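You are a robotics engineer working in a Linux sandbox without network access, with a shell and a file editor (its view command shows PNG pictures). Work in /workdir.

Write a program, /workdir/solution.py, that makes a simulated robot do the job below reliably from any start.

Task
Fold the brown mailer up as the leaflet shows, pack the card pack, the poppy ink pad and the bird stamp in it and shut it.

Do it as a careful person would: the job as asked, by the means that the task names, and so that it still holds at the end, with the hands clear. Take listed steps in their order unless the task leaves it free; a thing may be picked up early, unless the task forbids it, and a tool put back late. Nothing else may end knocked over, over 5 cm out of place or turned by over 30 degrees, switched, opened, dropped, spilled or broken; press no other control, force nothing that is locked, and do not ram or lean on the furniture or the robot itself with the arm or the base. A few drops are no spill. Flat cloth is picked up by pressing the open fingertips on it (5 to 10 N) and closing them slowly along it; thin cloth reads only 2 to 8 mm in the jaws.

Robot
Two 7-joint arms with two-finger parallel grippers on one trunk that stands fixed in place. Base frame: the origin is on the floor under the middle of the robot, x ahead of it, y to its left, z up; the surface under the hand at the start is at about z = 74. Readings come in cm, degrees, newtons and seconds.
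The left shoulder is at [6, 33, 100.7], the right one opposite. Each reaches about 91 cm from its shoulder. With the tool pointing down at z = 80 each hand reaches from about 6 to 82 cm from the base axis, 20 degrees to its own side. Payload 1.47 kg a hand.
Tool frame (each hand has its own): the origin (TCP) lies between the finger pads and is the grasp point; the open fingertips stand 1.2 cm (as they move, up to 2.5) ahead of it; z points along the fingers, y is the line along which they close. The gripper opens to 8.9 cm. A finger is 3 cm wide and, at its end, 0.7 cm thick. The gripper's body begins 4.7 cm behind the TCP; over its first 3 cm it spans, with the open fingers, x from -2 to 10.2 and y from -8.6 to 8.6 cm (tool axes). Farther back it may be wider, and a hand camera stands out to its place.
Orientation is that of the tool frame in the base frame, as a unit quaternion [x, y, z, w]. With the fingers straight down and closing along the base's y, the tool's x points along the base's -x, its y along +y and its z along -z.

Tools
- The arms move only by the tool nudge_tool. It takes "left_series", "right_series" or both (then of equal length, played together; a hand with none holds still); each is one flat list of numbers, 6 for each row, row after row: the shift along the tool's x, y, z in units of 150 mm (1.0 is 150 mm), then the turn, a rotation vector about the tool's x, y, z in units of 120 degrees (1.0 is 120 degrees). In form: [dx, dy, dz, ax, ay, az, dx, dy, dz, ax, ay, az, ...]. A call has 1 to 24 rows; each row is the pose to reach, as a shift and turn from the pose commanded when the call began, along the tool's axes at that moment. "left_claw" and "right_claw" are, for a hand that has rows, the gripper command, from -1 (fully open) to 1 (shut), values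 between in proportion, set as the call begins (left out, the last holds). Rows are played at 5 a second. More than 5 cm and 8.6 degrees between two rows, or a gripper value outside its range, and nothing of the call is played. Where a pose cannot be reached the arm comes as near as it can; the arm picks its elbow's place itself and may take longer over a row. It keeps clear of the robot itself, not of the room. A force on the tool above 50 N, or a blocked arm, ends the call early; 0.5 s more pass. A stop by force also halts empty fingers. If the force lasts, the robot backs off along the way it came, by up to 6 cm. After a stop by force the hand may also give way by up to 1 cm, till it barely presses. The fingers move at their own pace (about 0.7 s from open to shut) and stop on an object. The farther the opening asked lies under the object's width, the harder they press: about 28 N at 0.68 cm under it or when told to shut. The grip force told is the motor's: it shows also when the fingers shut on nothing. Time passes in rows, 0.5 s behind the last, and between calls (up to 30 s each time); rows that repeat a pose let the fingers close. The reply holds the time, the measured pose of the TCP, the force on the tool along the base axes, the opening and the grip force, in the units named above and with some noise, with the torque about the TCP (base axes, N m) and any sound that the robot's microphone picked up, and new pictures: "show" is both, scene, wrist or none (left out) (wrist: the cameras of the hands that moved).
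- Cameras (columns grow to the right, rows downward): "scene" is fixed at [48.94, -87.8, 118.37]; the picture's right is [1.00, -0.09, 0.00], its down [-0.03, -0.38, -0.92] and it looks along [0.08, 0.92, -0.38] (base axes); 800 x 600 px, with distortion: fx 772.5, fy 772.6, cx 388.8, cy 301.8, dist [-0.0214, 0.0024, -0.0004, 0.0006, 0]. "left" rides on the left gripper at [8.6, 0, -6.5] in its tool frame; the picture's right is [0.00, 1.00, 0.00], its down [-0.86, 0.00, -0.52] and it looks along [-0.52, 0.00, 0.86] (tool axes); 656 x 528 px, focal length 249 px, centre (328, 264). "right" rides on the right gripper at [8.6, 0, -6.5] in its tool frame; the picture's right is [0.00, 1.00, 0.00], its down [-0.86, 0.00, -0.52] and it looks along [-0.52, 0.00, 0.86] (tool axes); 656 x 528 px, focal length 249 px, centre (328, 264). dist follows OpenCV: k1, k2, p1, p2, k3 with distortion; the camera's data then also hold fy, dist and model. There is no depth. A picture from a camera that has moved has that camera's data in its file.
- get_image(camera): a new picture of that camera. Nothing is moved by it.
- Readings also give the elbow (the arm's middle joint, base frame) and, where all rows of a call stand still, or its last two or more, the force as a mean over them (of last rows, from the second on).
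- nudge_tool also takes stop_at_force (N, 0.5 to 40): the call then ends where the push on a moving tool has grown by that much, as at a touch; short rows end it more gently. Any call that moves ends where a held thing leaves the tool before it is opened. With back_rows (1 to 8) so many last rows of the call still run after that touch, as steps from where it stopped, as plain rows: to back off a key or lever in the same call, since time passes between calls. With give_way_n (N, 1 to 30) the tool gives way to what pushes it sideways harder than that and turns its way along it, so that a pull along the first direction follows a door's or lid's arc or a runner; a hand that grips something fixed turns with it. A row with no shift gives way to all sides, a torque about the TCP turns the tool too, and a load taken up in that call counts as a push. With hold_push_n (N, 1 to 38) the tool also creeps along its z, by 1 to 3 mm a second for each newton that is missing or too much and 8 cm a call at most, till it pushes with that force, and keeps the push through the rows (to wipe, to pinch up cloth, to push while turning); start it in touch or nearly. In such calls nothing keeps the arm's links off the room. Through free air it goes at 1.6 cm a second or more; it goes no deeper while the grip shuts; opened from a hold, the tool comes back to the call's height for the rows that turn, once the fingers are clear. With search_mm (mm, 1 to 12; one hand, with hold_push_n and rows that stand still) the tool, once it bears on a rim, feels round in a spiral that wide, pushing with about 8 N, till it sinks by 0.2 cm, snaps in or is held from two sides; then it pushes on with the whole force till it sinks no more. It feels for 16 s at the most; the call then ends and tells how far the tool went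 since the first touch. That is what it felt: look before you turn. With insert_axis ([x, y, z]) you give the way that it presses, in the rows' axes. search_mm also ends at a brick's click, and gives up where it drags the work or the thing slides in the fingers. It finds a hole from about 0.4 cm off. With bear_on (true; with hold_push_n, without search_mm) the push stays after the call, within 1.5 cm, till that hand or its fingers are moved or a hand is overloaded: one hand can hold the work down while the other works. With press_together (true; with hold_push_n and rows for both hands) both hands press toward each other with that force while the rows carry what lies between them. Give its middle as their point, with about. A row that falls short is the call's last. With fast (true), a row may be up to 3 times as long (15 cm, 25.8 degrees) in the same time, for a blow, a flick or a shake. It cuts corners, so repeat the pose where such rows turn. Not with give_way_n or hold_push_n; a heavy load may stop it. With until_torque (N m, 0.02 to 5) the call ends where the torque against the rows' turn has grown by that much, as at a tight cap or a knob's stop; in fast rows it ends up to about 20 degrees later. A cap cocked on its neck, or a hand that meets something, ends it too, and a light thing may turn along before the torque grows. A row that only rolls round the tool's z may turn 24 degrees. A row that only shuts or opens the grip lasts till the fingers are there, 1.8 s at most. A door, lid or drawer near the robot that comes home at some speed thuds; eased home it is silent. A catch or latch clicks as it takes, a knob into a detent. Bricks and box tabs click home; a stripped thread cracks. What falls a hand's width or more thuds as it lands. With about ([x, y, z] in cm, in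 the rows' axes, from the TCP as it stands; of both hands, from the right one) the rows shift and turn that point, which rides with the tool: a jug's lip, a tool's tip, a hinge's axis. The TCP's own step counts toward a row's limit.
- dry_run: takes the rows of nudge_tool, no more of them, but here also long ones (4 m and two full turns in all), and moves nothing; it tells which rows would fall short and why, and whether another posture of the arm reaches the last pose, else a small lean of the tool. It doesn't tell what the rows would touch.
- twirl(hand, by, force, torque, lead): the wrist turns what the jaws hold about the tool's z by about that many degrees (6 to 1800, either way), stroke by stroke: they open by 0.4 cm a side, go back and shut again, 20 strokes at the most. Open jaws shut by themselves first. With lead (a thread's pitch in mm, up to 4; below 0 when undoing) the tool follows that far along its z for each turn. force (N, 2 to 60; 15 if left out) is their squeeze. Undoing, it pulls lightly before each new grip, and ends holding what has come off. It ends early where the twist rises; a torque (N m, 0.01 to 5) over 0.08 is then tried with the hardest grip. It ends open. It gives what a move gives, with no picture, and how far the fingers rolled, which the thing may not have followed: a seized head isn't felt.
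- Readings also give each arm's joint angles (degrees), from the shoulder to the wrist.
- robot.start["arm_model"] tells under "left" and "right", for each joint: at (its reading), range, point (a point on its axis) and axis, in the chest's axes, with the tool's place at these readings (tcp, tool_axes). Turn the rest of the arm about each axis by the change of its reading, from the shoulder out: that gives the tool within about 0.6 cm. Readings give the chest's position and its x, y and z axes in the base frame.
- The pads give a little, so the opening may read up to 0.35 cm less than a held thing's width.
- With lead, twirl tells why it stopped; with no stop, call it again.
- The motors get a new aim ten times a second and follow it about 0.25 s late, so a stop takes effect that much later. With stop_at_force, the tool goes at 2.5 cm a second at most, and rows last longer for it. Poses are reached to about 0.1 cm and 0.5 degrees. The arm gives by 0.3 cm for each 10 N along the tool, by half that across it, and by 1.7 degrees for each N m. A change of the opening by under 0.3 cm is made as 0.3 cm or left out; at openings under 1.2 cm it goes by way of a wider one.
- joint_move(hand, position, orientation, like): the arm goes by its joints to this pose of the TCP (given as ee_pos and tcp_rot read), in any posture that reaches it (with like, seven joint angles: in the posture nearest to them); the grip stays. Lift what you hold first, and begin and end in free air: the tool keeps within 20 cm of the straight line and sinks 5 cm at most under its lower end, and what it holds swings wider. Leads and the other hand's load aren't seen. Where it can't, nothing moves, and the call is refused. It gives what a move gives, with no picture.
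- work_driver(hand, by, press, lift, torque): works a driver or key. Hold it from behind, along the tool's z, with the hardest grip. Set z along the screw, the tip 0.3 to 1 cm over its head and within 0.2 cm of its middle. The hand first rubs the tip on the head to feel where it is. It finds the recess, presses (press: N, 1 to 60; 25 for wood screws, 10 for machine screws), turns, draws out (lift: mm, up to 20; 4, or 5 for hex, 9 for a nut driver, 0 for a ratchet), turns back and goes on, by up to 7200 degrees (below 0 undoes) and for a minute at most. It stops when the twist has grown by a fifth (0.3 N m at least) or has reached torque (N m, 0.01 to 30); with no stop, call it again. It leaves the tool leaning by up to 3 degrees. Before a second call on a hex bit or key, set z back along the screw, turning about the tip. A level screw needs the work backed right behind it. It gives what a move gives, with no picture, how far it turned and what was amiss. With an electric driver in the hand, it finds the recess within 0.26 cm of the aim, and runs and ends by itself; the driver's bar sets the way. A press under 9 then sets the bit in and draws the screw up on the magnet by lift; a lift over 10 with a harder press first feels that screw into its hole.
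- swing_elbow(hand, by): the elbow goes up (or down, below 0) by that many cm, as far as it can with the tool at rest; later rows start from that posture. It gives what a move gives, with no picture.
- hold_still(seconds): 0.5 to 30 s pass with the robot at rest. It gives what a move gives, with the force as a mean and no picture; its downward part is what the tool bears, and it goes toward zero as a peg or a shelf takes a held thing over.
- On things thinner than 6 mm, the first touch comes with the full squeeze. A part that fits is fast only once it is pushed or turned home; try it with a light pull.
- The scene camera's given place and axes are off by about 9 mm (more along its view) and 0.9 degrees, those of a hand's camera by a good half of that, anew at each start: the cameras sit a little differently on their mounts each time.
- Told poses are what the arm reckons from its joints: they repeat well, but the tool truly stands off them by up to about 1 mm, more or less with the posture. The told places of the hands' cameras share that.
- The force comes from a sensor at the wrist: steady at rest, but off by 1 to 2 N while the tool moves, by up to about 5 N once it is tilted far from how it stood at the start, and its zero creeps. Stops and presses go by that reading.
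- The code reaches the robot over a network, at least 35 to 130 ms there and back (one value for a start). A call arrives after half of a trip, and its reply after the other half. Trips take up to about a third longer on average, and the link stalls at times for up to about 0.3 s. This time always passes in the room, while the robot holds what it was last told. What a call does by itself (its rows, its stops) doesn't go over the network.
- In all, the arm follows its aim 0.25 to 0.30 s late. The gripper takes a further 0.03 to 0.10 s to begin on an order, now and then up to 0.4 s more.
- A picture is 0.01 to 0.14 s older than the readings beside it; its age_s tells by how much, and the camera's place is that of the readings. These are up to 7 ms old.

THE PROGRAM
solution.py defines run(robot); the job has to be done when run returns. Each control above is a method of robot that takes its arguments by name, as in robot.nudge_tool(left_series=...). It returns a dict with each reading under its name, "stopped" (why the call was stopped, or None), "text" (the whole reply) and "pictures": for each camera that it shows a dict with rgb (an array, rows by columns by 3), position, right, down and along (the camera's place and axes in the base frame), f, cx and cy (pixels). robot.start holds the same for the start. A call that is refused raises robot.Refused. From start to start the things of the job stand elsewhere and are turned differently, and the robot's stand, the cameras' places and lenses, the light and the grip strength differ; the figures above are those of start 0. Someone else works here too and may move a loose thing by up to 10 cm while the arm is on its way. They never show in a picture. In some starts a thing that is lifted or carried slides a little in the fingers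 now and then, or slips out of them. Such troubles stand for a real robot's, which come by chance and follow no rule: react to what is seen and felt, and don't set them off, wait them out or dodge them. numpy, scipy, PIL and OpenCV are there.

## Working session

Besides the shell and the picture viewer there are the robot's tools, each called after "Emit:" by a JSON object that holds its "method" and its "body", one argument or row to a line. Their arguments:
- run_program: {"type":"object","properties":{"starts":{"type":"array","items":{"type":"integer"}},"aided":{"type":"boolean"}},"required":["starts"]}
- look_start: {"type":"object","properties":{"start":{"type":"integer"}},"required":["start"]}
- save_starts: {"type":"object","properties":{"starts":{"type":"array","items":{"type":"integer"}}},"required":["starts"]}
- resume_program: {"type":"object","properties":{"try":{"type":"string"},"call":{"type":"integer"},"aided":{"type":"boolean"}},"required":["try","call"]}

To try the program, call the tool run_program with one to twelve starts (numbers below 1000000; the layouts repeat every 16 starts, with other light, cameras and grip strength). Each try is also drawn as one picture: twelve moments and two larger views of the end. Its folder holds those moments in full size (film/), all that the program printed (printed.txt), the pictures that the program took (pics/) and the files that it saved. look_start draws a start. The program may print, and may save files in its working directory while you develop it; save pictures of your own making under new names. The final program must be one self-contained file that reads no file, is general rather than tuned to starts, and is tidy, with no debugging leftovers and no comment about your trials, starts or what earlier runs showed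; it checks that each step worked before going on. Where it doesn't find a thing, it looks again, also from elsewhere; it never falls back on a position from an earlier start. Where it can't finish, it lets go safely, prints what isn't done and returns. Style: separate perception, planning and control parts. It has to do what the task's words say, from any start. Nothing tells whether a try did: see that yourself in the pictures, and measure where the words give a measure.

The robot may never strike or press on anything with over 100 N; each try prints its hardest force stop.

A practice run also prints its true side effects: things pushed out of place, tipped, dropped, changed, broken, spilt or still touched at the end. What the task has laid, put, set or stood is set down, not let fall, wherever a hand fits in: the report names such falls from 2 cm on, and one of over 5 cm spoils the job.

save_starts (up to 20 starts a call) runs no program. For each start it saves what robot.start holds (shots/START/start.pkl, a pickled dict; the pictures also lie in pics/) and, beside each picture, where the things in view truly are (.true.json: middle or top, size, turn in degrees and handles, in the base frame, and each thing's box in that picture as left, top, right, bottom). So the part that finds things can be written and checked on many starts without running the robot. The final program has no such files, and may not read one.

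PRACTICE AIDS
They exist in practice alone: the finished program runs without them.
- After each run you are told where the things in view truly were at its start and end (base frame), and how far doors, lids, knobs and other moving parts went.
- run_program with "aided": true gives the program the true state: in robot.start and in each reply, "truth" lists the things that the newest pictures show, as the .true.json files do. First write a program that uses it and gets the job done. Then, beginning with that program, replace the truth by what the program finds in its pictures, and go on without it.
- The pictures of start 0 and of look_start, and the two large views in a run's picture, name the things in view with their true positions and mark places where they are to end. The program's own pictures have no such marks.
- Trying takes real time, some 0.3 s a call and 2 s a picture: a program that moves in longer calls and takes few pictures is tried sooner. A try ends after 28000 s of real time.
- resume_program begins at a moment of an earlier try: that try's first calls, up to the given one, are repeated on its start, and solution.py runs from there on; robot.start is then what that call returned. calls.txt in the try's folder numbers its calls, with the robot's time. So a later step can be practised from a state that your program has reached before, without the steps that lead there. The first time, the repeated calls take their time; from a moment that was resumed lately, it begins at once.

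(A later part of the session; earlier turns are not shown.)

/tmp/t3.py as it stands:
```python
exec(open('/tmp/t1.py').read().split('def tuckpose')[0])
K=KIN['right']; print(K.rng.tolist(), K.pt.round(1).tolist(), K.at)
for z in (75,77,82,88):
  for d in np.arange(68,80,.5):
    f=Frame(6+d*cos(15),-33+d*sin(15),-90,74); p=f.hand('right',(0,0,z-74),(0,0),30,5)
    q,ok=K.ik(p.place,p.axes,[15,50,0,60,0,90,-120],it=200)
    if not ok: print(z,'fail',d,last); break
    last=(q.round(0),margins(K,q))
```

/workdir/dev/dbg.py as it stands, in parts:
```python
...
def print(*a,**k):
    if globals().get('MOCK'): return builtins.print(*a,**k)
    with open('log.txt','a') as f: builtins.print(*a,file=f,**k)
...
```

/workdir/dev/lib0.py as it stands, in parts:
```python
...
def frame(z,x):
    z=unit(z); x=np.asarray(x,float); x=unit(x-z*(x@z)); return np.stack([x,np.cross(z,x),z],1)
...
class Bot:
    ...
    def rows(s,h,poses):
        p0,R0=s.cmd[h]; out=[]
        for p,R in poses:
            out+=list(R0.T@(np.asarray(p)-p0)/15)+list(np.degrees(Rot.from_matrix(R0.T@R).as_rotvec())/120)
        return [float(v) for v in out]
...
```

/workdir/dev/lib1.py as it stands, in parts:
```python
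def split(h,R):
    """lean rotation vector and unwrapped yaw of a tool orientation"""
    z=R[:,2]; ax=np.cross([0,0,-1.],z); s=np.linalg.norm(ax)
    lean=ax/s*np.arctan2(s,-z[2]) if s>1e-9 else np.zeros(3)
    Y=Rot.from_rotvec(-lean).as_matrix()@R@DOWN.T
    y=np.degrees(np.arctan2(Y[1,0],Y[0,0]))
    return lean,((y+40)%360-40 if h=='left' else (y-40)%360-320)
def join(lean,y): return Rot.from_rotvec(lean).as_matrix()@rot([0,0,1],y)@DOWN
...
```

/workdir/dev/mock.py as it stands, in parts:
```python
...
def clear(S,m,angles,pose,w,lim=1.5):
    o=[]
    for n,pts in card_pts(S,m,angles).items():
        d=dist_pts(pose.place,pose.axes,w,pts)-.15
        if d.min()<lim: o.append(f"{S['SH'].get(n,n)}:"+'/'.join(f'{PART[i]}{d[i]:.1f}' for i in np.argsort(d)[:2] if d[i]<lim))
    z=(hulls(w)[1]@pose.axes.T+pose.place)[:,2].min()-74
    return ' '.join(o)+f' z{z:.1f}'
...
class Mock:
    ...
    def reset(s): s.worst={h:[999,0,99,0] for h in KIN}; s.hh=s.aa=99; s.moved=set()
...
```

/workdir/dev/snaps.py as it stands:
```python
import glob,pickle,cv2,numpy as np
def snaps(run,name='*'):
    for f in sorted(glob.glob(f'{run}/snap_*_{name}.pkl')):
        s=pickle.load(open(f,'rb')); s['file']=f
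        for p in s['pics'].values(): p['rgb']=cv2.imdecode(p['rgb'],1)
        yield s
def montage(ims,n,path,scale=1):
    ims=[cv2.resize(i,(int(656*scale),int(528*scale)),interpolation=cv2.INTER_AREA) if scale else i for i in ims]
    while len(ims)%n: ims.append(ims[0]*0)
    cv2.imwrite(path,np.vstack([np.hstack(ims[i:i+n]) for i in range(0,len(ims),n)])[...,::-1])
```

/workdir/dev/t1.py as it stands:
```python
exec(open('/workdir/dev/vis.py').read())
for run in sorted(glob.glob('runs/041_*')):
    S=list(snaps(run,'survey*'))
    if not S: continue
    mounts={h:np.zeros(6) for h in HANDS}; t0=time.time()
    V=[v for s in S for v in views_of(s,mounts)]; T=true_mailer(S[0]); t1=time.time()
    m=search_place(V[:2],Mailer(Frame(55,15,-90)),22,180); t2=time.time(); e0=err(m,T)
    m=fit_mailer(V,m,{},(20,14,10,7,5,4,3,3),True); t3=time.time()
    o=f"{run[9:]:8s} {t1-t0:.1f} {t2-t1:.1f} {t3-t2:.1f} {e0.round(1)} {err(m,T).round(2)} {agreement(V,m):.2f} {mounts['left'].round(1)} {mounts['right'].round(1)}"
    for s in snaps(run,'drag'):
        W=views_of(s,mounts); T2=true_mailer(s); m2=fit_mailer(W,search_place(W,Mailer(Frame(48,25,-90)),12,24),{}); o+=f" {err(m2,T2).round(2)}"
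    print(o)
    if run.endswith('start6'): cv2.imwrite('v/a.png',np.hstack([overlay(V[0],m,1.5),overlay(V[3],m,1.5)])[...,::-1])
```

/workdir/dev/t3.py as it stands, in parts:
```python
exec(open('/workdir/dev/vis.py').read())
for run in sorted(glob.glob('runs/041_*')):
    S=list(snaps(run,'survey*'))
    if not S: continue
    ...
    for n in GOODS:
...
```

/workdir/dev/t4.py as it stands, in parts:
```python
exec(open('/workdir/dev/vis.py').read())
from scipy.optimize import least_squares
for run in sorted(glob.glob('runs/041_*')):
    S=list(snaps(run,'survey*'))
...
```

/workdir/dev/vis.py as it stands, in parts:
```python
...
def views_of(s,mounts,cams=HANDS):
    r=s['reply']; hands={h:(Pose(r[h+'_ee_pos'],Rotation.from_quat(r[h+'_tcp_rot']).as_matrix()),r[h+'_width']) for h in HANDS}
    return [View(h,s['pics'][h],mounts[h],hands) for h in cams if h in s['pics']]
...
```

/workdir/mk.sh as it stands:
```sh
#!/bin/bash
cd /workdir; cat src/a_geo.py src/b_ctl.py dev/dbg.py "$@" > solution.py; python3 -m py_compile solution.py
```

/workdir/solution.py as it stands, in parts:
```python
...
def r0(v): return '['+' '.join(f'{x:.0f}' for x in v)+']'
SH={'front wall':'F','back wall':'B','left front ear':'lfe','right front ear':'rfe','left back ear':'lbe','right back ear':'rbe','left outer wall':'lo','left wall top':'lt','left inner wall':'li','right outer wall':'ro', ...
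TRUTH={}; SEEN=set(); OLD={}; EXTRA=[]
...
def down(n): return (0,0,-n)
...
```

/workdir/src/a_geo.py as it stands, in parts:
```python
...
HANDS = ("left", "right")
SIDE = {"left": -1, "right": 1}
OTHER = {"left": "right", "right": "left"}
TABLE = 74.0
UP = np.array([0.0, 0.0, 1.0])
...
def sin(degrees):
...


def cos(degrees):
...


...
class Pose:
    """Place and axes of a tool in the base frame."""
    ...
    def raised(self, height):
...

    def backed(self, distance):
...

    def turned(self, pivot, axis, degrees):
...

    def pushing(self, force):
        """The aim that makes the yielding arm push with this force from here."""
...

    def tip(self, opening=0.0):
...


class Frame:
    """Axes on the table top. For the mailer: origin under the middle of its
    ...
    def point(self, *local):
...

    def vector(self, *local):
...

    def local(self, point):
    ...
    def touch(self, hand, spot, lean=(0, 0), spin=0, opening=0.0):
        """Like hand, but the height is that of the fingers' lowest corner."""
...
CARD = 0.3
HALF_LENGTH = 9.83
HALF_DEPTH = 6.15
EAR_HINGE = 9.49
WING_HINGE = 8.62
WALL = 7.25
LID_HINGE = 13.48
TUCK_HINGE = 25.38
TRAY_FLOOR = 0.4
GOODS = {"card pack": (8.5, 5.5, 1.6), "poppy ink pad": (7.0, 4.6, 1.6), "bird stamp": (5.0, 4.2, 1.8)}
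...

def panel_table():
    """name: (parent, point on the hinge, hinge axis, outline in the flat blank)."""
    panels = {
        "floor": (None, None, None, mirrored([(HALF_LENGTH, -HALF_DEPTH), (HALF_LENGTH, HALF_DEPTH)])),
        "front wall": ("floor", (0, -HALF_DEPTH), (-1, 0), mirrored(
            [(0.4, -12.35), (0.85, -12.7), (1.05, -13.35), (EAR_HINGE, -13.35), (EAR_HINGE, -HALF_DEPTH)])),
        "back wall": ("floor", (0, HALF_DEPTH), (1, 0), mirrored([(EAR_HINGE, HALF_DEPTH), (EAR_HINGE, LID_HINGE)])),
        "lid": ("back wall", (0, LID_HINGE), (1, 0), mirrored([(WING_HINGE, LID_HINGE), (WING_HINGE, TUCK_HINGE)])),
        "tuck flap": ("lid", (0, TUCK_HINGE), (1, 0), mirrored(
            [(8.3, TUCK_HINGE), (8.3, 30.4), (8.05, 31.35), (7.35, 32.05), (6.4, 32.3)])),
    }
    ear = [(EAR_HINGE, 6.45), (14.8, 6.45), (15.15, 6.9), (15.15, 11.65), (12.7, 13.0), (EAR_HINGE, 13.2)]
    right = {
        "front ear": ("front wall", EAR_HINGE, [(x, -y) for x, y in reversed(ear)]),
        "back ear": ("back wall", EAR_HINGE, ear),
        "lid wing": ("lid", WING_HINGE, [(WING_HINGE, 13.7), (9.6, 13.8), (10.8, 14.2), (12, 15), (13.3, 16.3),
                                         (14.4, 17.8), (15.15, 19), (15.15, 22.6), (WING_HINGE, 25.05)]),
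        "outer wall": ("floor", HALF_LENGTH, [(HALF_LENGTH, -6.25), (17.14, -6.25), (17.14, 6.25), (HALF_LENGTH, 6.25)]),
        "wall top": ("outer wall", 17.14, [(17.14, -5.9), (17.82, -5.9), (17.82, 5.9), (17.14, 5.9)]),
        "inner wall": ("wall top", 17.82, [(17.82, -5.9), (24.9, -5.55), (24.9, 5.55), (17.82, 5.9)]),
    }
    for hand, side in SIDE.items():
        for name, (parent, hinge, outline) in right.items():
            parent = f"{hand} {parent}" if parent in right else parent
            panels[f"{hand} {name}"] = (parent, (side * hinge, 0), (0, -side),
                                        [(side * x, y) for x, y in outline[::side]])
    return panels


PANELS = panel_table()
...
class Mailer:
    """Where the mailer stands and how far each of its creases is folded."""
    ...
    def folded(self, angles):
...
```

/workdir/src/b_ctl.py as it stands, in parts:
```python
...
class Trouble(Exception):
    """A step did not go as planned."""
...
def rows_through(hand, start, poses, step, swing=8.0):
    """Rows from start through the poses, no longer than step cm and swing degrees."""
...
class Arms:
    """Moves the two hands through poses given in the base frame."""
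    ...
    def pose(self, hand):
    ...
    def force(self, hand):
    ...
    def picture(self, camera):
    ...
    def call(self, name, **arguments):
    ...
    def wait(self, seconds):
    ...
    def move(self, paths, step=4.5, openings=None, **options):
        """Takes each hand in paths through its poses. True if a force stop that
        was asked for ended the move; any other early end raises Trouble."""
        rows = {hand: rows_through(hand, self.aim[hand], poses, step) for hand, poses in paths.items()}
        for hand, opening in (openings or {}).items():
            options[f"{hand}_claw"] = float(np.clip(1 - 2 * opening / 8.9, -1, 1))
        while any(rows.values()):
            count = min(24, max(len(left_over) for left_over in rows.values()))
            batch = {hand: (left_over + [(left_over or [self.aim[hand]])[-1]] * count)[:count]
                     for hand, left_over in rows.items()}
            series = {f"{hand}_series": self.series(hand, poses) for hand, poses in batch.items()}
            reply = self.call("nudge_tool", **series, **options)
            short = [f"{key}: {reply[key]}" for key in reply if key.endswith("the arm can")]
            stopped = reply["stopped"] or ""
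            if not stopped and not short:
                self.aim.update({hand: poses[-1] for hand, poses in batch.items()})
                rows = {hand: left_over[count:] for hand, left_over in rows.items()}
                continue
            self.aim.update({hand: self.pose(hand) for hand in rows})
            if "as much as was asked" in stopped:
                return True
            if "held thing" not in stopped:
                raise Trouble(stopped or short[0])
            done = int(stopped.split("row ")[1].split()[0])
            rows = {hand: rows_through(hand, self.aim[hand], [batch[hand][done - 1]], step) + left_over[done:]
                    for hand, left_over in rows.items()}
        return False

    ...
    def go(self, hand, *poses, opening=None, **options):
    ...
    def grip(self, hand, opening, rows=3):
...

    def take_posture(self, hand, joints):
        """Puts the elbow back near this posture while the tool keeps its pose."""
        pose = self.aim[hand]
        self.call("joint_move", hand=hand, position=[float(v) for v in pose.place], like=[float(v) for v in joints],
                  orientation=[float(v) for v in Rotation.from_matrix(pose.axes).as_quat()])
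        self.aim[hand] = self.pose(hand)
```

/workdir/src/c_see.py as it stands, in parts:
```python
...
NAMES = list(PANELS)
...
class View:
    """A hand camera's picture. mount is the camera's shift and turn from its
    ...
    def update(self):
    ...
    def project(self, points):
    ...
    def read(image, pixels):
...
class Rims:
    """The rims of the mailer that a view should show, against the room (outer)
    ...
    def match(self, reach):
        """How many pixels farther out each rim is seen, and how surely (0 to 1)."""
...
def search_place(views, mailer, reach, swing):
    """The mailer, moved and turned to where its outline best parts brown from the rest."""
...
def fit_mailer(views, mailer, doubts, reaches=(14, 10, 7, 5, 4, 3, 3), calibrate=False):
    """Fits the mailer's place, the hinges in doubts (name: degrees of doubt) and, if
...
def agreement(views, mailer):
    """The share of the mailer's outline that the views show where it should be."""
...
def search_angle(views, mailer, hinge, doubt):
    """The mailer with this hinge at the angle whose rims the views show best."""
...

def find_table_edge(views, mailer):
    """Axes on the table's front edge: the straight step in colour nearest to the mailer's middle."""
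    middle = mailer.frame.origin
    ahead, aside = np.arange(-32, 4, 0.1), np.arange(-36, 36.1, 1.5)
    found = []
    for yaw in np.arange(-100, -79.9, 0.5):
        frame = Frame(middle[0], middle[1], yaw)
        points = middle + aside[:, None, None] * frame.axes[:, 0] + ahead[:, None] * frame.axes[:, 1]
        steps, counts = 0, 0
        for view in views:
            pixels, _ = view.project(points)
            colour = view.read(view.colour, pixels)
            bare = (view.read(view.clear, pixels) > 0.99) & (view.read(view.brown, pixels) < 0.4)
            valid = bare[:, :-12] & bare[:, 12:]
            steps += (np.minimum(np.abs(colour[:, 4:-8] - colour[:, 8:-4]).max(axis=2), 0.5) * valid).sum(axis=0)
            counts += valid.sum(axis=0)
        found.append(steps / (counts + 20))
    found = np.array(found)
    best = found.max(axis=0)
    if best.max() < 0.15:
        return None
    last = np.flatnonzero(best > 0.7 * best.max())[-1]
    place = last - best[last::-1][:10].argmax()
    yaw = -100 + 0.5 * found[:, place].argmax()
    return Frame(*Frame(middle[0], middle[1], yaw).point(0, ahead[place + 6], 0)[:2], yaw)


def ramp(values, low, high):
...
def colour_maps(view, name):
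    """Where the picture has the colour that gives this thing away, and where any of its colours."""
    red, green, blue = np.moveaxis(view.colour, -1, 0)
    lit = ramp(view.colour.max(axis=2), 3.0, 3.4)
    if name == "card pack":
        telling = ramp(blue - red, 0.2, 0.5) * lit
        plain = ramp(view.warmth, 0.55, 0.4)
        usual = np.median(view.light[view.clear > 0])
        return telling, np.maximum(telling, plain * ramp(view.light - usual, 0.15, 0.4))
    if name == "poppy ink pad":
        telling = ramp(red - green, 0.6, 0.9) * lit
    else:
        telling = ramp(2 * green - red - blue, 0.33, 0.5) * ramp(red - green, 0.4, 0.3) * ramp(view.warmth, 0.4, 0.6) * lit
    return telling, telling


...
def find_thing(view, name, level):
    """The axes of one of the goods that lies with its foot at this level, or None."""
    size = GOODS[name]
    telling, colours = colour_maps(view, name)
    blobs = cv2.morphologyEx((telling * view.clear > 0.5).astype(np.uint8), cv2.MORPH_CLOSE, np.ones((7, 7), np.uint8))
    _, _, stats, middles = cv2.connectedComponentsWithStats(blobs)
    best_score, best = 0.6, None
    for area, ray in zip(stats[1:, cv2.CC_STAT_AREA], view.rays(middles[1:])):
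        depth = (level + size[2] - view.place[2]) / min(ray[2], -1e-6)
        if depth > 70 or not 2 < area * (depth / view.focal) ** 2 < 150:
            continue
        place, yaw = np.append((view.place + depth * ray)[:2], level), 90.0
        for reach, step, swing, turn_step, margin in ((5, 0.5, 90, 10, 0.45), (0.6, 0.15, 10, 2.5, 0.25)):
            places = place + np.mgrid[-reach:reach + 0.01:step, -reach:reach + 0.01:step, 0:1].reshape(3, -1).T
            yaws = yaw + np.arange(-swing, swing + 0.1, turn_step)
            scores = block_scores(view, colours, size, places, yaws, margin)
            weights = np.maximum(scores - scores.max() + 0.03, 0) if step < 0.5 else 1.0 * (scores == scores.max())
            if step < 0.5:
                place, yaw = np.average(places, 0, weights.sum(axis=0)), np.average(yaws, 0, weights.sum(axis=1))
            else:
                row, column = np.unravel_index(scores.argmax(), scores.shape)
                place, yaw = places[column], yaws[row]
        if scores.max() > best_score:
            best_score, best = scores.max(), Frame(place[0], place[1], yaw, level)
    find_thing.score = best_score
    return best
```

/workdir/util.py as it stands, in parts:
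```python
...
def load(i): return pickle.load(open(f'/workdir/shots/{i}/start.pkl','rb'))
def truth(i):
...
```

```bash
cd /workdir && cat > dev/t5.py <<'P'
exec(open('/workdir/dev/vis.py').read())
A=[]
for run in sorted(glob.glob('runs/041_*')):
    S=list(snaps(run,'survey*'))
    if not S: continue
    mounts={h:np.zeros(6) for h in HANDS}
    V=[v for s in S for v in views_of(s,mounts)]
    m=fit_mailer(V,search_place(V[:2],Mailer(Frame(55,15,-90)),22,180),{},(20,14,10,7,5,4,3,3),True)
    for v in V:
        r=Rims(v,m); off,su=r.match(4); k=su>.7; P=m.frame.local(r.points); rad=((r.pixels-v.centre)*r.normals).sum(1)/v.focal; r2=(((r.pixels-v.centre)/v.focal)**2).sum(1)
        A+=list(np.c_[P,off/r.scale,off,rad*r2,r.panels][k])
    o=run[9:].ljust(8)
    for v in V[:2]:
        # fingertip edge in the picture vs predicted
        i=HANDS.index(v.hand); R=S[0]['reply']; pose=Pose(R[v.hand+'_ee_pos'],Rotation.from_quat(R[v.hand+'_tcp_rot']).as_matrix())
        q=v.project(pose.place+np.array([[1.5,0,2.44],[1.5,0,-1.3]])@pose.axes.T)[0]
        dark=v.light<3.75; rows=np.flatnonzero(dark[250:360,int(q[0,0])-6:int(q[0,0])+7].mean(1)>.6); top=250+rows[0]
        cols=np.flatnonzero(dark[top+8,280:380])+280
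        o+=f" | z{v.mount[2]:.1f} pred {q[0].round(0)} seen {(cols[0]+cols[-1])/2:.0f} {top} w{len(cols)}"
    print(o)
A=np.array(A); print(len(A),np.median(A[:,3]),'top',np.median(A[A[:,2]>.15,3]),'bottom',np.median(A[A[:,2]<.15,3]))
im=np.full((1000,1100,3),255,np.uint8); key=np.round(A[:,:2],2); U,inv=np.unique(key,axis=0,return_inverse=True); inv=inv.ravel()
for j,u in enumerate(U):
    e=np.median(A[inv==j,3]); p=(int(550+u[0]*20),int(690-u[1]*20)); cv2.circle(im,p,int(abs(e)*60)+1,(0,0,255) if e>0 else (255,0,0),1)
    if j%5==0: cv2.putText(im,f'{e*100:.0f}',(p[0]+8,p[1]-8),0,.4,(0,0,0))
cv2.imwrite('v/a.png',im)
P
python3 dev/t5.py
```

```text
start0   | z0.8 pred [315. 314.] seen 315 317 w31 | z2.0 pred [341. 293.] seen 336 299 w31
start1   | z0.8 pred [326. 295.] seen 330 304 w26 | z0.7 pred [318. 290.] seen 316 298 w28
start12  | z-1.2 pred [322. 303.] seen 320 305 w26 | z0.1 pred [320. 296.] seen 322 304 w28
start13  | z0.4 pred [320. 290.] seen 323 296 w27 | z0.0 pred [327. 299.] seen 328 305 w28
start14  | z-1.5 pred [319. 301.] seen 324 305 w22 | z0.0 pred [341. 283.] seen 338 289 w26
start2   | z1.8 pred [332. 296.] seen 336 303 w32 | z-0.4 pred [316. 298.] seen 317 303 w25
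start20  | z0.3 pred [327. 296.] seen 330 300 w28 | z0.0 pred [336. 297.] seen 337 306 w27
start26  | z-0.3 pred [332. 279.] seen 334 287 w26 | z0.8 pred [315. 292.] seen 318 294 w29
start5   | z0.1 pred [313. 305.] seen 316 313 w27 | z-0.1 pred [312. 302.] seen 311 303 w27
start6   | z0.0 pred [331. 295.] seen 336 299 w26 | z1.0 pred [326. 293.] seen 322 301 w28
start8   | z0.9 pred [321. 296.] seen 322 300 w29 | z-0.2 pred [328. 290.] seen 327 295 w27
15459 0.010015800210398208 top 0.007626871801127652 bottom 0.017173148664437345
```

View /workdir/v/a.png

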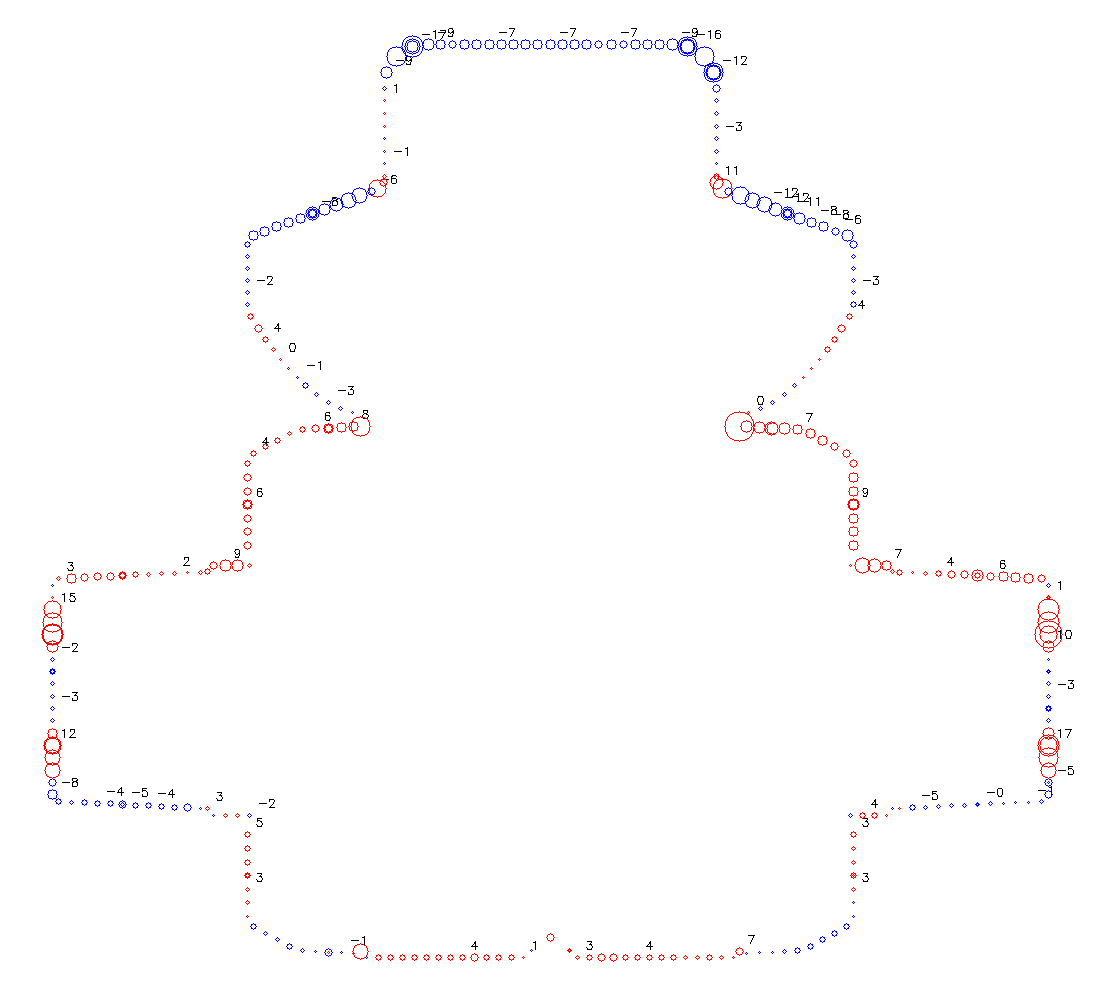

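```bash
cd /workdir && python3 - <<'P'
s=open('src/a_geo.py').read()
s=s.replace("[(8.3, TUCK_HINGE), (8.3, 30.4), (8.05, 31.35), (7.35, 32.05), (6.4, 32.3)]","[(8.26, TUCK_HINGE), (8.26, 30.2), (7.95, 31.15), (7.25, 31.85), (6.3, 32.14)]")
s=s.replace("(15.15, 19), (15.15, 22.6), (WING_HINGE, 25.05)]","(15.1, 19), (15.1, 22.5), (WING_HINGE, 24.85)]")
s=s.replace("[(17.82, -5.9), (24.9, -5.55), (24.9, 5.55), (17.82, 5.9)]","[(17.82, -5.9), (24.83, -5.5), *tab(-3.15), *tab(3.15), (24.83, 5.5),\n                                           (17.82, 5.9)]")
s=s.replace("    ear = [(EAR_HINGE, 6.45), (14.8, 6.45), (15.15, 6.9), (15.15, 11.65), (12.7, 13.0), (EAR_HINGE, 13.2)]","    ear = [(EAR_HINGE, 6.45), (14.8, 6.45), (15.18, 6.9), (15.18, 11.65), (12.7, 13.0), (EAR_HINGE, 13.22)]")
s=s.replace("def panel_table():","def tab(y):\n    return [(24.83, y - 1.1), (25.05, y - 0.95), (25.05, y + 0.95), (24.83, y + 1.1)]\n\n\ndef panel_table():")
open('src/a_geo.py','w').write(s)
s=open('src/c_see.py').read()
s=s.replace("ramp(2 * green - red - blue, 0.33, 0.5) * ramp(red - green, 0.4, 0.3) * ramp(view.warmth, 0.4, 0.6) * lit","ramp(green - blue - 2 * (red - green), 0.02, 0.16) * ramp(view.warmth, 0.4, 0.6) * lit")
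open('src/c_see.py','w').write(s)
P
python3 dev/t4.py | cut -c1-130; python3 dev/t5.py | cut -c1-110; python3 dev/t1.py | cut -c1-8,38-; python3 dev/t3.py
```

```text
start0   |0.39 z0.8,2.0 |0.40 z0.6,2.2 f0.007,-0.006 |0.36 z0.6,2.4 f0.005,-0.009 k0.003,-0.009 rg0.22 gb0.61 rg0.39 gb0.58
start1   |0.30 z0.8,0.8 |0.30 z1.3,1.1 f-0.016,-0.009 |0.29 z1.3,1.1 f-0.015,-0.006 k-0.004,-0.004 rg0.17 gb0.55 rg0.33 gb0.63
start12  |0.27 z-1.1,0.1 |0.26 z-1.0,0.3 f-0.002,-0.007 |0.28 z-0.9,0.4 f-0.005,-0.005 k-0.006,-0.006 rg0.17 gb0.57 rg0.39 gb0.66
start13  |0.31 z0.4,0.1 |0.31 z0.5,0.1 f-0.003,-0.001 |0.31 z0.5,0.1 f-0.003,0.001 k0.001,-0.002 rg0.15 gb0.59 rg0.33 gb0.68
start14  |0.28 z-1.5,0.1 |0.29 z-1.8,0.3 f0.010,-0.007 |0.26 z-1.6,0.3 f0.009,-0.005 k-0.007,-0.005 rg0.16 gb0.56 rg0.33 gb0.63
start2   |0.30 z1.8,-0.3 |0.28 z2.0,-0.3 f-0.006,0.001 |0.27 z2.1,-0.3 f-0.005,-0.000 k-0.006,0.000 rg-0.04 gb0.07 rg-0.02 gb0.07
start20  |0.33 z0.4,0.1 |0.30 z0.6,0.6 f-0.006,-0.014 |0.29 z0.7,0.6 f-0.005,-0.011 k-0.010,-0.006 rg0.16 gb0.55 rg0.35 gb0.62
start26  |0.39 z-0.3,0.8 |0.39 z-0.1,0.5 f-0.005,0.009 |0.34 z-0.1,0.5 f0.001,0.011 k-0.010,-0.006 rg0.15 gb0.59 rg0.36 gb0.70
start5   |0.27 z0.1,-0.0 |0.24 z0.3,0.1 f-0.006,-0.004 |0.23 z0.4,0.1 f-0.008,-0.003 k-0.004,-0.001 rg0.13 gb0.55 rg0.31 gb0.61
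start6   |0.35 z0.1,1.1 |0.34 z0.3,1.4 f-0.006,-0.010 |0.34 z0.4,1.4 f-0.006,-0.008 k-0.008,-0.007 rg0.21 gb0.59 rg0.35 gb0.63
start8   |0.40 z0.9,-0.2 |0.39 z1.1,-0.1 f-0.003,-0.001 |0.33 z1.0,0.5 f0.004,-0.013 k-0.008,-0.015 rg0.16 gb0.54 rg0.34 gb0.69
start0   | z0.8 pred [315. 315.] seen 315 317 w31 | z2.0 pred [338. 295.] seen 336 302 w32
start1   | z0.8 pred [328. 296.] seen 330 305 w26 | z0.8 pred [317. 291.] seen 316 298 w28
start12  | z-1.1 pred [322. 303.] seen 320 305 w26 | z0.1 pred [319. 298.] seen 322 304 w28
start13  | z0.4 pred [322. 290.] seen 323 296 w27 | z0.1 pred [326. 299.] seen 328 305 w28
start14  | z-1.5 pred [320. 301.] seen 324 305 w22 | z0.0 pred [340. 283.] seen 338 289 w26
start2   | z1.8 pred [334. 296.] seen 336 304 w32 | z-0.3 pred [316. 298.] seen 317 303 w25
start20  | z0.4 pred [328. 296.] seen 330 300 w28 | z0.1 pred [336. 298.] seen 337 306 w27
start26  | z-0.3 pred [334. 280.] seen 334 287 w26 | z0.8 pred [315. 292.] seen 318 294 w29
start5   | z0.1 pred [315. 306.] seen 316 314 w27 | z-0.0 pred [312. 302.] seen 311 303 w27
start6   | z0.1 pred [333. 295.] seen 336 300 w27 | z1.0 pred [326. 294.] seen 322 301 w28
start8   | z0.9 pred [321. 297.] seen 322 300 w29 | z-0.2 pred [328. 290.] seen 327 295 w27
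15193 0.007176144611391782 top 0.0032106622758022807 bottom 0.02529980430925071
start0  0.13 -0.11 -0.26] 0.99 [ 0.5 -0.6  0.8  0.   0.4  0.4] [-0.3  0.3  2.   0.2  0.2  0.6] [-0.07 -0.19 -1.13] [-0.08 -0.13 -0.97]
start1   [ 0.02 -0.04  0.2 ] 0.99 [-0.1  0.3  0.8  0.8  0.5 -0.4] [ 0.3  0.2  0.8 -0.5  0.7 -0.2] [ 0.08 -0.03 -0.13] [-0.   0.  -0.4]
start12  [ 0.09  0.   -0.59] 0.99 [ 0.4 -0.5 -1.1 -0.1  0.4  0.3] [ 0.3 -0.1  0.1  0.2 -0.2  0. ] [ 0.06  0.1  -0.13] [ 0.03  0.06 -0.33]
start13 0.04  0.1  -0.24] 0.99 [0.3 0.5 0.4 0.5 0.2 0.5] [ 0.2 -0.2  0.1 -0.3 -0.4  0.3] [ 0.06 -0.   -0.17] [ 0.04  0.01 -0.24]
start14  [-0.05 -0.14 -0.1 ] 0.99 [ 0.3 -0.3 -1.5 -0.1  0.2  0.2] [-0.3  0.6  0.   0.1 -0.4 -0.3] [-0.05 -0.24 -0.69] [ 0.01 -0.21 -0.01]
start2   [0.07 0.02 0.54] 1.00 [-0.1  0.3  1.8  0.1 -0.2  0.2] [ 0.4 -0.1 -0.3  0.1  0.4 -0.3] [0.02 0.07 0.08] [0.06 0.06 0.08]
start20 0.13 -0.08 -0.42] 1.00 [ 0.1  0.2  0.4  0.4 -0.4  0.4] [-0.4 -0.1  0.1  0.1  0.  -0.1] [0.11 0.02 0.08] [0.08 0.02 0.18]
start26  [-0.1   0.03 -0.11] 0.99 [-0.2  0.7 -0.3 -0.1 -0.  -0.2] [ 0.4  0.3  0.8 -0.   0.1 -0.3] [-0.12 -0.    0.07] [-0.08 -0.    0.51]
start5   [-0.  -0.   0.2] 0.99 [ 0.6 -0.4  0.1  0.4 -0.3 -0. ] [ 0.8 -0.1 -0.  -0.2 -0.2 -0.1] [-0.1  -0.07 -0.39] [-0.01 -0.05  0.36]
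start6   [-0.02 -0.04 -0.36] 0.99 [-0.3  0.1  0.1  0.1  0.2  0.4] [ 0.2  0.3  1.   0.3 -0.3 -0.2] [ 0.06 -0.15  0.23] [ 0.14  0.11 -0.36]
start8   [ 0.11  0.01 -0.22] 1.00 [0.2 0.2 0.9 0.2 0.4 0.2] [-0.1  0.2 -0.2 -0.1  0.6  0.7] [ 0.23 -0.04 -0.27] [ 0.16 -0.03 -0.15]
start0   c54.3 edge 39.14 -90.5 0.4s | - (-0.8 0.5 -1 s0.77) | - (-0.6 0.5 -0 s0.88) | - (-0.5 0.3 -2 s0.72) 0.2
start1   c57.9 edge 44.26 -90.0 0.4s | - - | - (0.1 0.1 0 s0.61) | - (-0.0 0.4 -1 s0.73) 0.2
start12  c57.8 edge 39.38 -90.0 0.4s | - - | - (0.0 -0.0 1 s0.71) | - - 0.2
start13  c56.4 edge 39.38 -90.5 0.4s | - - | (-0.3 0.1 -0 s0.82) - | (-0.2 0.1 -1 s1.00) (0.0 0.0 0 s0.78) 0.2
start14  c53.9 edge 39.15 -90.5 0.4s | (-0.3 0.1 1 s0.65) (-0.3 0.2 -0 s0.89) | - (-0.3 0.2 0 s0.69) | - (-0.1 0.0 -2 s0.68) 0.2
start2   c53.1 edge 39.30 -90.0 0.4s | - (0.2 -0.0 1 s0.72) | - (0.2 -0.0 1 s0.63) | - - 0.2
start20  c55.2 edge 39.30 -90.0 0.4s | (-0.0 -0.2 0 s0.72) (0.2 -0.1 0 s0.92) | - (0.0 0.0 -0 s0.81) | - - 0.3
start26  c52.4 edge 39.37 -90.0 0.4s | - - | - (0.1 0.5 1 s0.79) | - (0.2 0.3 -1 s0.71) 0.2
start5   c53.1 edge 39.20 -90.0 0.4s | (0.0 0.1 1 s1.00) (0.2 0.2 0 s0.86) | (0.1 -0.0 1 s0.78) (0.1 -0.0 0 s0.79) | - (0.3 -0.2 -0 s0.84) 0.2
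start6   c57.8 edge 44.16 -90.5 0.4s | - (-0.2 -0.0 -1 s0.80) | - (-0.1 0.0 1 s0.67) | - - 0.2
start8   c52.7 edge 39.15 -90.5 0.4s | - (-0.4 -0.2 -1 s0.68) | - (-0.5 0.0 -1 s0.76) | - (-0.2 -0.1 -1 s0.82) 0.2
```

```bash
cd /workdir && python3 - <<'P'
from util import *
for i in range(16):
    s=load(i); print(i,s['left_ee_pos'],s['right_ee_pos'],np.round(s['left_joint angles']).astype(int),np.round(s['right_joint angles']).astype(int),s['chest position'])
print(s['arm_model']['right']['point'][:2]); print([k for k in s])
P
grep -h -o "<stopped.*" runs/04*/log.txt | head -3; grep -h "held thing" runs/040*/calls.txt runs/040*/printed.txt | head -2
```

```text
0 [45.67, 7.75, 97.39] [41.9, -27.1, 108.26] [  28    0    4  116    0   64 -147] [  83  -43  -49  118  -31   93 -140] [-0.0, 0.0, 100.71]
1 [43.11, 16.78, 105.27] [41.91, -19.62, 103.53] [  40  -15  -14  118   -4   77 -153] [  80  -31  -48  123  -23   79 -139] [-0.02, -0.0, 100.72]
2 [47.12, 24.19, 100.89] [42.42, -18.52, 106.42] [  78  -22  -58  121  -20   72 -151] [  82  -28  -48  118  -21   83 -139] [-0.01, 0.01, 100.7]
3 [43.77, 15.13, 101.64] [43.51, -15.72, 102.15] [  40  -12  -13  121   -3   71 -152] [  83  -21  -51  121  -17   74 -141] [0.01, -0.0, 100.69]
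4 [43.57, 15.64, 103.36] [41.47, -20.51, 106.53] [  40  -13  -14  119   -3   73 -152] [  80  -32  -46  120  -23   84 -139] [0.0, 0.01, 100.73]
5 [47.94, 26.34, 102.51] [43.36, -16.21, 104.12] [  76  -22  -58  118  -19   75 -155] [  83  -22  -50  118  -17   77 -140] [0.01, 0.0, 100.71]
6 [43.18, 16.7, 105.31] [39.73, -23.75, 103.7] [  40  -15  -14  118   -4   77 -153] [  76  -40  -45  128  -27   83 -138] [-0.01, 0.01, 100.69]
7 [45.9, 20.52, 108.2] [44.36, -13.15, 100.56] [  64  -16  -40  110  -10   82 -154] [  53   -9  -24  120   -4   69 -149] [-0.02, 0.01, 100.71]
8 [37.32, 11.85, 107.73] [38.74, -25.3, 106.22] [  61  -21  -22  118   -8   82 -138] [  74  -42  -42  126  -27   88 -139] [-0.01, -0.01, 100.69]
9 [42.14, 19.02, 107.17] [44.1, -67.8, 98.8] [  38  -18  -15  118   -5   80 -155] [-39   8  -4 104   1  68 137] [0.01, -0.0, 100.71]
10 [48.56, 12.38, 104.09] [37.57, -27.03, 108.29] [  20   -1    6  106    0   75 -154] [  73  -46  -40  124  -28   94 -139] [-0.0, 0.01, 100.71]
11 [49.11, 20.96, 99.28] [60.43, -27.05, 99.2] [ 104  -31  -75  116  -31   75 -140] [ -53   42   83   92  -42   83 -147] [0.01, -0.0, 100.71]
12 [45.0, 10.81, 102.62] [45.64, -19.18, 100.85] [  27   -6    2  114    0   72 -150] [ 100  -35  -65  120  -32   78 -134] [0.0, -0.01, 100.71]
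13 [58.93, 29.89, 97.6] [44.1, -14.02, 105.08] [ 120  -36  -99  100  -37   77 -152] [  83  -17  -50  114  -13   78 -142] [0.0, 0.0, 100.72]
14 [43.79, 14.92, 102.76] [46.86, -22.11, 99.66] [  40  -12  -13  119   -3   72 -152] [  99  -38  -68  120  -36   79 -136] [-0.01, -0.01, 100.7]
15 [44.24, 25.85, 98.87] [44.09, -14.14, 100.9] [  78  -33  -56  129  -28   73 -145] [  83  -17  -51  120  -14   71 -142] [-0.01, 0.0, 100.71]
[[6.0, -33.0, 0.0], [6.0, -33.0, 0.0]]
['stopped', 'text', 't', 'left_ee_pos', 'left_tcp_rot', 'left_ft_force', 'left_wrist_torque', 'left_width', 'left_grasp_force', 'left_joint angles', 'left_elbow', 'right_ee_pos', 'right_tcp_rot', 'right_ft_force', 'right_wrist_torque', 'right_width', 'right_grasp_force', 'right_joint angles', 'right_elbow', 'chest position', 'chest axes', 'pictures', 'arm_model']
<stopped in row 1 (left hand): the held thing left the tool; the commanded pose is now the measured one>
```

```bash
cd /workdir && cat > src/d_plan.py <<'P'


# ======================================================================
# Planning: poses of the hands, mostly in the axes of the mailer (box)
# ======================================================================

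POSTURES = {"left": (76, -54, -86, 110, -29, 75, -90), "right": (0, 20, 20, 115, 15, 52, -80)}
TUCK_POSTURE = (18, 25, 6, 101, 77, 58, 67)
SEARCH_SPOTS = ((54, 15), (54, 15), (58, 28), (52, 4))
WRIST_LENGTH = 24.7
WRIST_REACH = 70.3


def blend(value, knots, table):
    return np.array([np.interp(value, knots, column) for column in np.transpose(table)])


def pressing(pose, newtons):
    return pose.pushing(-UP * newtons)


def survey_poses(x, y):
    """Pairs of poses that show the table round this spot from four sides and heights."""
    spot = Frame(x, y, -90)
    looks = (((15, 0, 22), (30, 0), 90), ((15, -2, 18), (25, -15), 175), ((13, -5, 20), (14, 0), 10),
             ((16, 3, 7), (40, 0), 90))
    return [{hand: spot.hand(hand, (side * tip[0], *tip[1:]), (side * lean[0], lean[1]), spin)
             for hand, side in SIDE.items()} for tip, lean, spin in looks]


def watch_pose(box, hand):
    """Beside the mailer and clear of it, with the camera toward it."""
    return box.hand(hand, (SIDE[hand] * 23, -1, 14), (SIDE[hand] * 45, 0), 90)


def folding_place(bench):
    """Square to the table's edge, with the front wall standing out over it."""
    return Frame(*bench.point(bench.local((bench.origin[0], 25.5, TABLE))[0], 7.6, 0)[:2], bench.yaw)


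def packing_place(bench):
    return Frame(*bench.point(bench.local((bench.origin[0], 15, TABLE))[0], 10.5, 0)[:2], bench.yaw)


def drag_pose(bench, box, hand, height):
    """A fingertip on or over one of the flat outer walls."""
    side = SIDE[hand]
    return bench.touch(hand, bench.local(box.point(side * 13.5, 0, height)) - (side * 1.4, 0, 0), (side * 25, 0), 90)


def drag_frames(box, goal):
    """Where the fingers go to take the blank to the goal; they slip, so they go farther."""
    shift, turn = 1.2 * (goal.origin - box.origin), 1.4 * ((goal.yaw - box.yaw + 180) % 360 - 180)
    turn = np.clip(turn, -50, 50)
    count = int(max(1.3 * np.linalg.norm(shift) + 0.24 * abs(turn), 3) / 1.5) + 1
    return [Frame(*(box.origin + shift * min(1, 1.3 * share))[:2], box.yaw + turn * share)
            for share in np.linspace(0, 1, count + 1)[1:]]


def overhang_pose(box, height):
    return box.touch("left", (0, -12.3, height), opening=8.9)


def see_saw_depth(box, bench):
    """The height to which the overhang is pressed so that the lid rises."""
    lever = 10.8 - bench.local(box.origin)[1]
    return 0.15 - 0.45 * lever


def under_lid_pose(box, across, height=4.2):
    return box.hand("right", (across, 19.5, height), (70, -3), 90)


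def floor_hold_pose(box, height):
    return box.touch("left", (-1, -1.3, height), opening=8.9)


def wall_hold_pose(box, height, along):
    return box.touch("left", (-15.2, along, height), (-52, 0), 90, 6)


def behind_lid_pose(box, angle, across=9.5):
    """The right fingers behind the lid, with the back wall at this angle."""
    radius, gap = 14.5, 1.5 * abs(cos(angle)) + 0.7 * sin(angle) + CARD / 2
    lean = blend(angle, (24, 60, 90, 140), ((71, -3), (74, 12), (66, 20), (52, 12)))
    return box.hand("right", (across, HALF_DEPTH + radius * cos(angle) + gap * sin(angle),
                              CARD / 2 + radius * sin(angle) - gap * cos(angle)), lean, 90)


def front_wall_pose(box, angle, gap=0.0):
    """The right fingers against the outside of the front wall at this angle."""
    lean, spin = (25, -38), 180
    broad, _, fingers = box.hand("right", (0, 0, 0), lean, spin).axes.T @ box.axes
    radial, outside = np.array([0, -cos(angle), sin(angle)]), np.array([0, -sin(angle), -cos(angle)])
    spot = (0, -HALF_DEPTH - gap, CARD / 2) + (WALL * radial + 1.8 * fingers if angle < 50 else 5.5 * radial)
    spot[0] = -4.5
    pose = box.hand("right", spot + CARD / 2 * outside - 1.5 * broad, lean, spin)
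    return pose.pushing(-box.vector(*outside) * 3.5 * min(1, angle / 15))


def front_wall_approach(box):
    return [box.hand("right", (28, -2, 20), (20, 0), 130), box.hand("right", (16, -15, 14), (5, -25), 180)]


def pinch_pose(box, hand, across=4.5, height=3.8, along=-HALF_DEPTH):
    return box.hand(hand, (SIDE[hand] * across, along, height), (SIDE[hand] * 35, 0), 90)


def pinch_approach(box, hand):
    return [pinch_pose(box, hand, 14, 16, -7), pinch_pose(box, hand, 8.5, 9.5, -6.7)]


def ear_paths(box, hand, end):
    """Poses that reach, fold and leave an ear at the back (end 1) or the front (end -1)."""
    def pose(across, along):
        return box.hand(hand, (SIDE[hand] * across, end * along, 2.8), (SIDE[hand] * 60, 0), 90 - 10 * end)

    arc = [pose(EAR_HINGE + 0.4 + 4 * cos(angle) + CARD / 2 * sin(angle),
                HALF_DEPTH + 1.5 - 4 * sin(angle) + CARD / 2 * cos(angle)) for angle in range(0, 76, 15)]
    return ([pose(18, 9.8), pose(13.6, 9.6)], arc + [pose(10, 3), pose(8.7, 2.6), pose(7.3, 2.6), pose(6, 2.9)],
            [pose(12, 2.4), pose(18, 2.4)])


def ear_approach(box, hand):
    return box.hand(hand, (SIDE[hand] * 22, 8, 9), (SIDE[hand] * 55, 0), 80)


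def ear_hold_pose(box, height, across=-EAR_HINGE):
    """The left fingers astride both left ears."""
    return box.hand("left", (across, -0.1, height))


class SideWall:
    """Poses for raising a side wall and rolling it over the ears."""

    def __init__(self, box, hand):
        self.box, self.hand, self.side = box, hand, SIDE[hand]

    def pose(self, across, height, lean, spin=0, opening=0.0):
        return self.box.hand(self.hand, (self.side * across, -0.5, height), (self.side * lean, -3), spin, opening)

    def finger(self, which, across, height, lean, opening, spin=0):
        """Puts the inner (-1) or the outer (1) of the open fingers at this place."""
        half = which * opening / 2
        return self.pose(across - half * cos(lean), height + half * sin(lean), lean, spin, opening)

    def behind(self, angle, radius, gap, lean, spin):
        return self.pose(HALF_LENGTH + radius * cos(angle) + gap * sin(angle),
                         CARD / 2 + radius * sin(angle) - gap * cos(angle), lean, spin)

    def over(self, angle, radius, lean, spin=0, force=5):
        """Shut fingers against the wall's upper part, folded over by this angle."""
        gap = CARD / 2 + 0.7 * abs(sin(90 - angle - lean))
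        pose = self.pose(HALF_LENGTH - radius * sin(angle) + gap * cos(angle),
                         7.46 + radius * cos(angle) + gap * sin(angle), lean, spin)
        return pose.pushing(self.box.vector(-self.side * cos(angle), 0, -sin(angle)) * force)

    def tipping(self, holder, pivot, degrees):
        """The other hand's pose that lifts this side of the mailer off the table."""
        return holder.turned(self.box.point(-self.side * pivot, 0, 0), self.box.vector(0, -self.side, 0), degrees)

    def beside_path(self):
        return [self.pose(24, 11, 58, 90), self.pose(28.5, 8, 58, 90), self.pose(28, 3, 58, 90)]

    def raising_path(self):
        return [self.behind(25, 12.5, 1.5, 58, 90), self.behind(40, 12.3, 1.5, 54, 80), self.behind(55, 11.5, 1.4, 46, 60),
                self.behind(70, 10.3, 1.2, 36, 35), self.over(0, 2.1, 30, 15, force=0)]

    def creasing_path(self):
        return [self.over(20, 2.1, 29, 10), self.over(45, 2.1, 26, 5), self.over(70, 2.3, 16), self.over(90, 2.6, 5),
                self.over(108, 2.8, 0)]

    def leaving_path(self):
        return [self.over(60, 3, 10, force=0), self.pose(11, 12, 20, 10), self.pose(17, 12, 25, 15)]

    def gathering_path(self):
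        start = self.finger(-1, 15.5, 12, 26, 6, 15)
        return [start, start, self.finger(-1, 11, 11, 26, 6, 10), self.finger(-1, 7, 9.8, 24, 6)]

    def rolling_path(self):
        return [self.finger(1, 10.6, 6.2, 18, 6), self.finger(1, 10.3, 5.5, 15, 6), self.finger(1, 10.2, 3, 15, 6)]

    def closing_moves(self):
        """(opening, poses) that bring the inner wall home between the fingers."""
        return [(4.4, [self.finger(1, 10.2, 2.4, 4, 4.4)]), (3.3, [self.finger(1, 10.5, 1.9, -8, 3.3)]),
                (0, [self.pose(across, 1.6, -8, 0, opening) for across, opening in ((9.3, 2), (9.6, 1.5), (9.7, 1.5))]),
                (0, [self.pose(9.5, 1.6, 0)] * 3)]


class Grasp:
    """A way for the right hand to hold one of the goods by two opposite sides."""

    def __init__(self, thing, width, spin, lean, slant):
        self.thing, self.width, self.spin, self.lean, self.slant = thing, width, spin, lean, slant

    def pose(self, frame, height):
        """The hand with its camera toward the frame's -Y and its fingertips at this height."""
        return frame.touch("right", (0, -0.8 * sin(self.lean), height), (self.slant, -self.lean), 0, self.width)

    def at_thing(self, height):
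        return self.pose(Frame(*self.thing.origin[:2], -90 - self.spin, self.thing.origin[2]), height)


def plan_grasp(thing, size, shoulder):
    """The most upright grasp that the right arm reaches, or None."""
    choices = []
    for width, yaw, extra in ((size[1], thing.yaw, 0), (size[0], thing.yaw + 90, 12)):
        first = (-yaw + 10) % 180 - 10
        for spin in (first, first + 180):
            for lean in range(0, 31, 5):
                for slant in (0, -3, 3, -6, 6):
                    grasp = Grasp(thing, width, spin, lean, slant)
                    pose = grasp.at_thing(0.3)
                    reach = np.linalg.norm(pose.place - WRIST_LENGTH * pose.axes[:, 2] - shoulder)
                    if reach < WRIST_REACH and width < 7.5 and spin < 250:
                        choices.append((extra + lean + 3 * abs(slant) + spin / 30, len(choices), grasp))
    return min(choices)[2] if choices else None


def tuck_pose(box, angle, back_wall):
    """The right fingers pinching the tuck flap from the side, with the flap at this angle."""
    hinge, axis = WALL + TUCK_HINGE - LID_HINGE + 0.23, box.vector(1, 0, 0)
    pose = box.hand("right", (6, HALF_DEPTH, hinge + 4), (65, 0), 270)
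    return (pose.turned(box.point(0, HALF_DEPTH, hinge), axis, angle)
            .turned(box.point(0, HALF_DEPTH, CARD / 2), axis, back_wall - 90))


def tuck_approach(box):
    return [box.hand("right", (22, -2, 24), (30, 0), 130), box.hand("right", (22, 4, 30), (60, 0), 250)]


def wing_pose(box, hand, angle, gap=0.0, force=3):
    """Shut fingers against the back of a lid wing at this angle."""
    side = SIDE[hand]
    radial, back = np.array([side * cos(angle), -sin(angle), 0]), np.array([side * sin(angle), cos(angle), 0])
    lean_out, lean_back, spin = blend(angle, (0, 60, 110, 160), ((66, 12, 80), (68, 5, 86), (68, -8, 96), (62, -28, 112)))
    lean = (side * lean_out, lean_back)
    broad, thick, _ = np.abs(box.vector(*back) @ box.hand(hand, (0, 0, 0), lean, spin).axes)
    spot = (side * WING_HINGE, 7.0, 12.9) + 4.8 * radial + (CARD / 2 + gap + 1.5 * broad + 0.7 * thick) * back
    return box.hand(hand, spot, lean, spin).pushing(-box.vector(*back) * force)


def top_hold_pose(box, height):
    """The right fingers on the outer half of the right wall's top."""
    return box.hand("right", (10.05, -2, 7.63 + height), (32, 0), 180)


class Lid:
    """Poses of the left hand astride the ridge between lid and tuck flap.
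    Spots are (Y, Z) in the mailer's axes."""

    HINGE = np.array([6.2, 7.48])
    OPENING = 7.0

    def __init__(self, box):
        self.box = box

    def on_lid(self, angle, radius, gap=CARD / 2):
        return self.HINGE + radius * np.array([-sin(angle), cos(angle)]) + gap * np.array([cos(angle), sin(angle)])

    def on_flap(self, angle, flap, radius):
        return self.on_lid(angle, TUCK_HINGE - LID_HINGE, 0) + self.on_lid(angle + flap, radius) - self.HINGE

    def by_rear_finger(self, spot, lean, opening):
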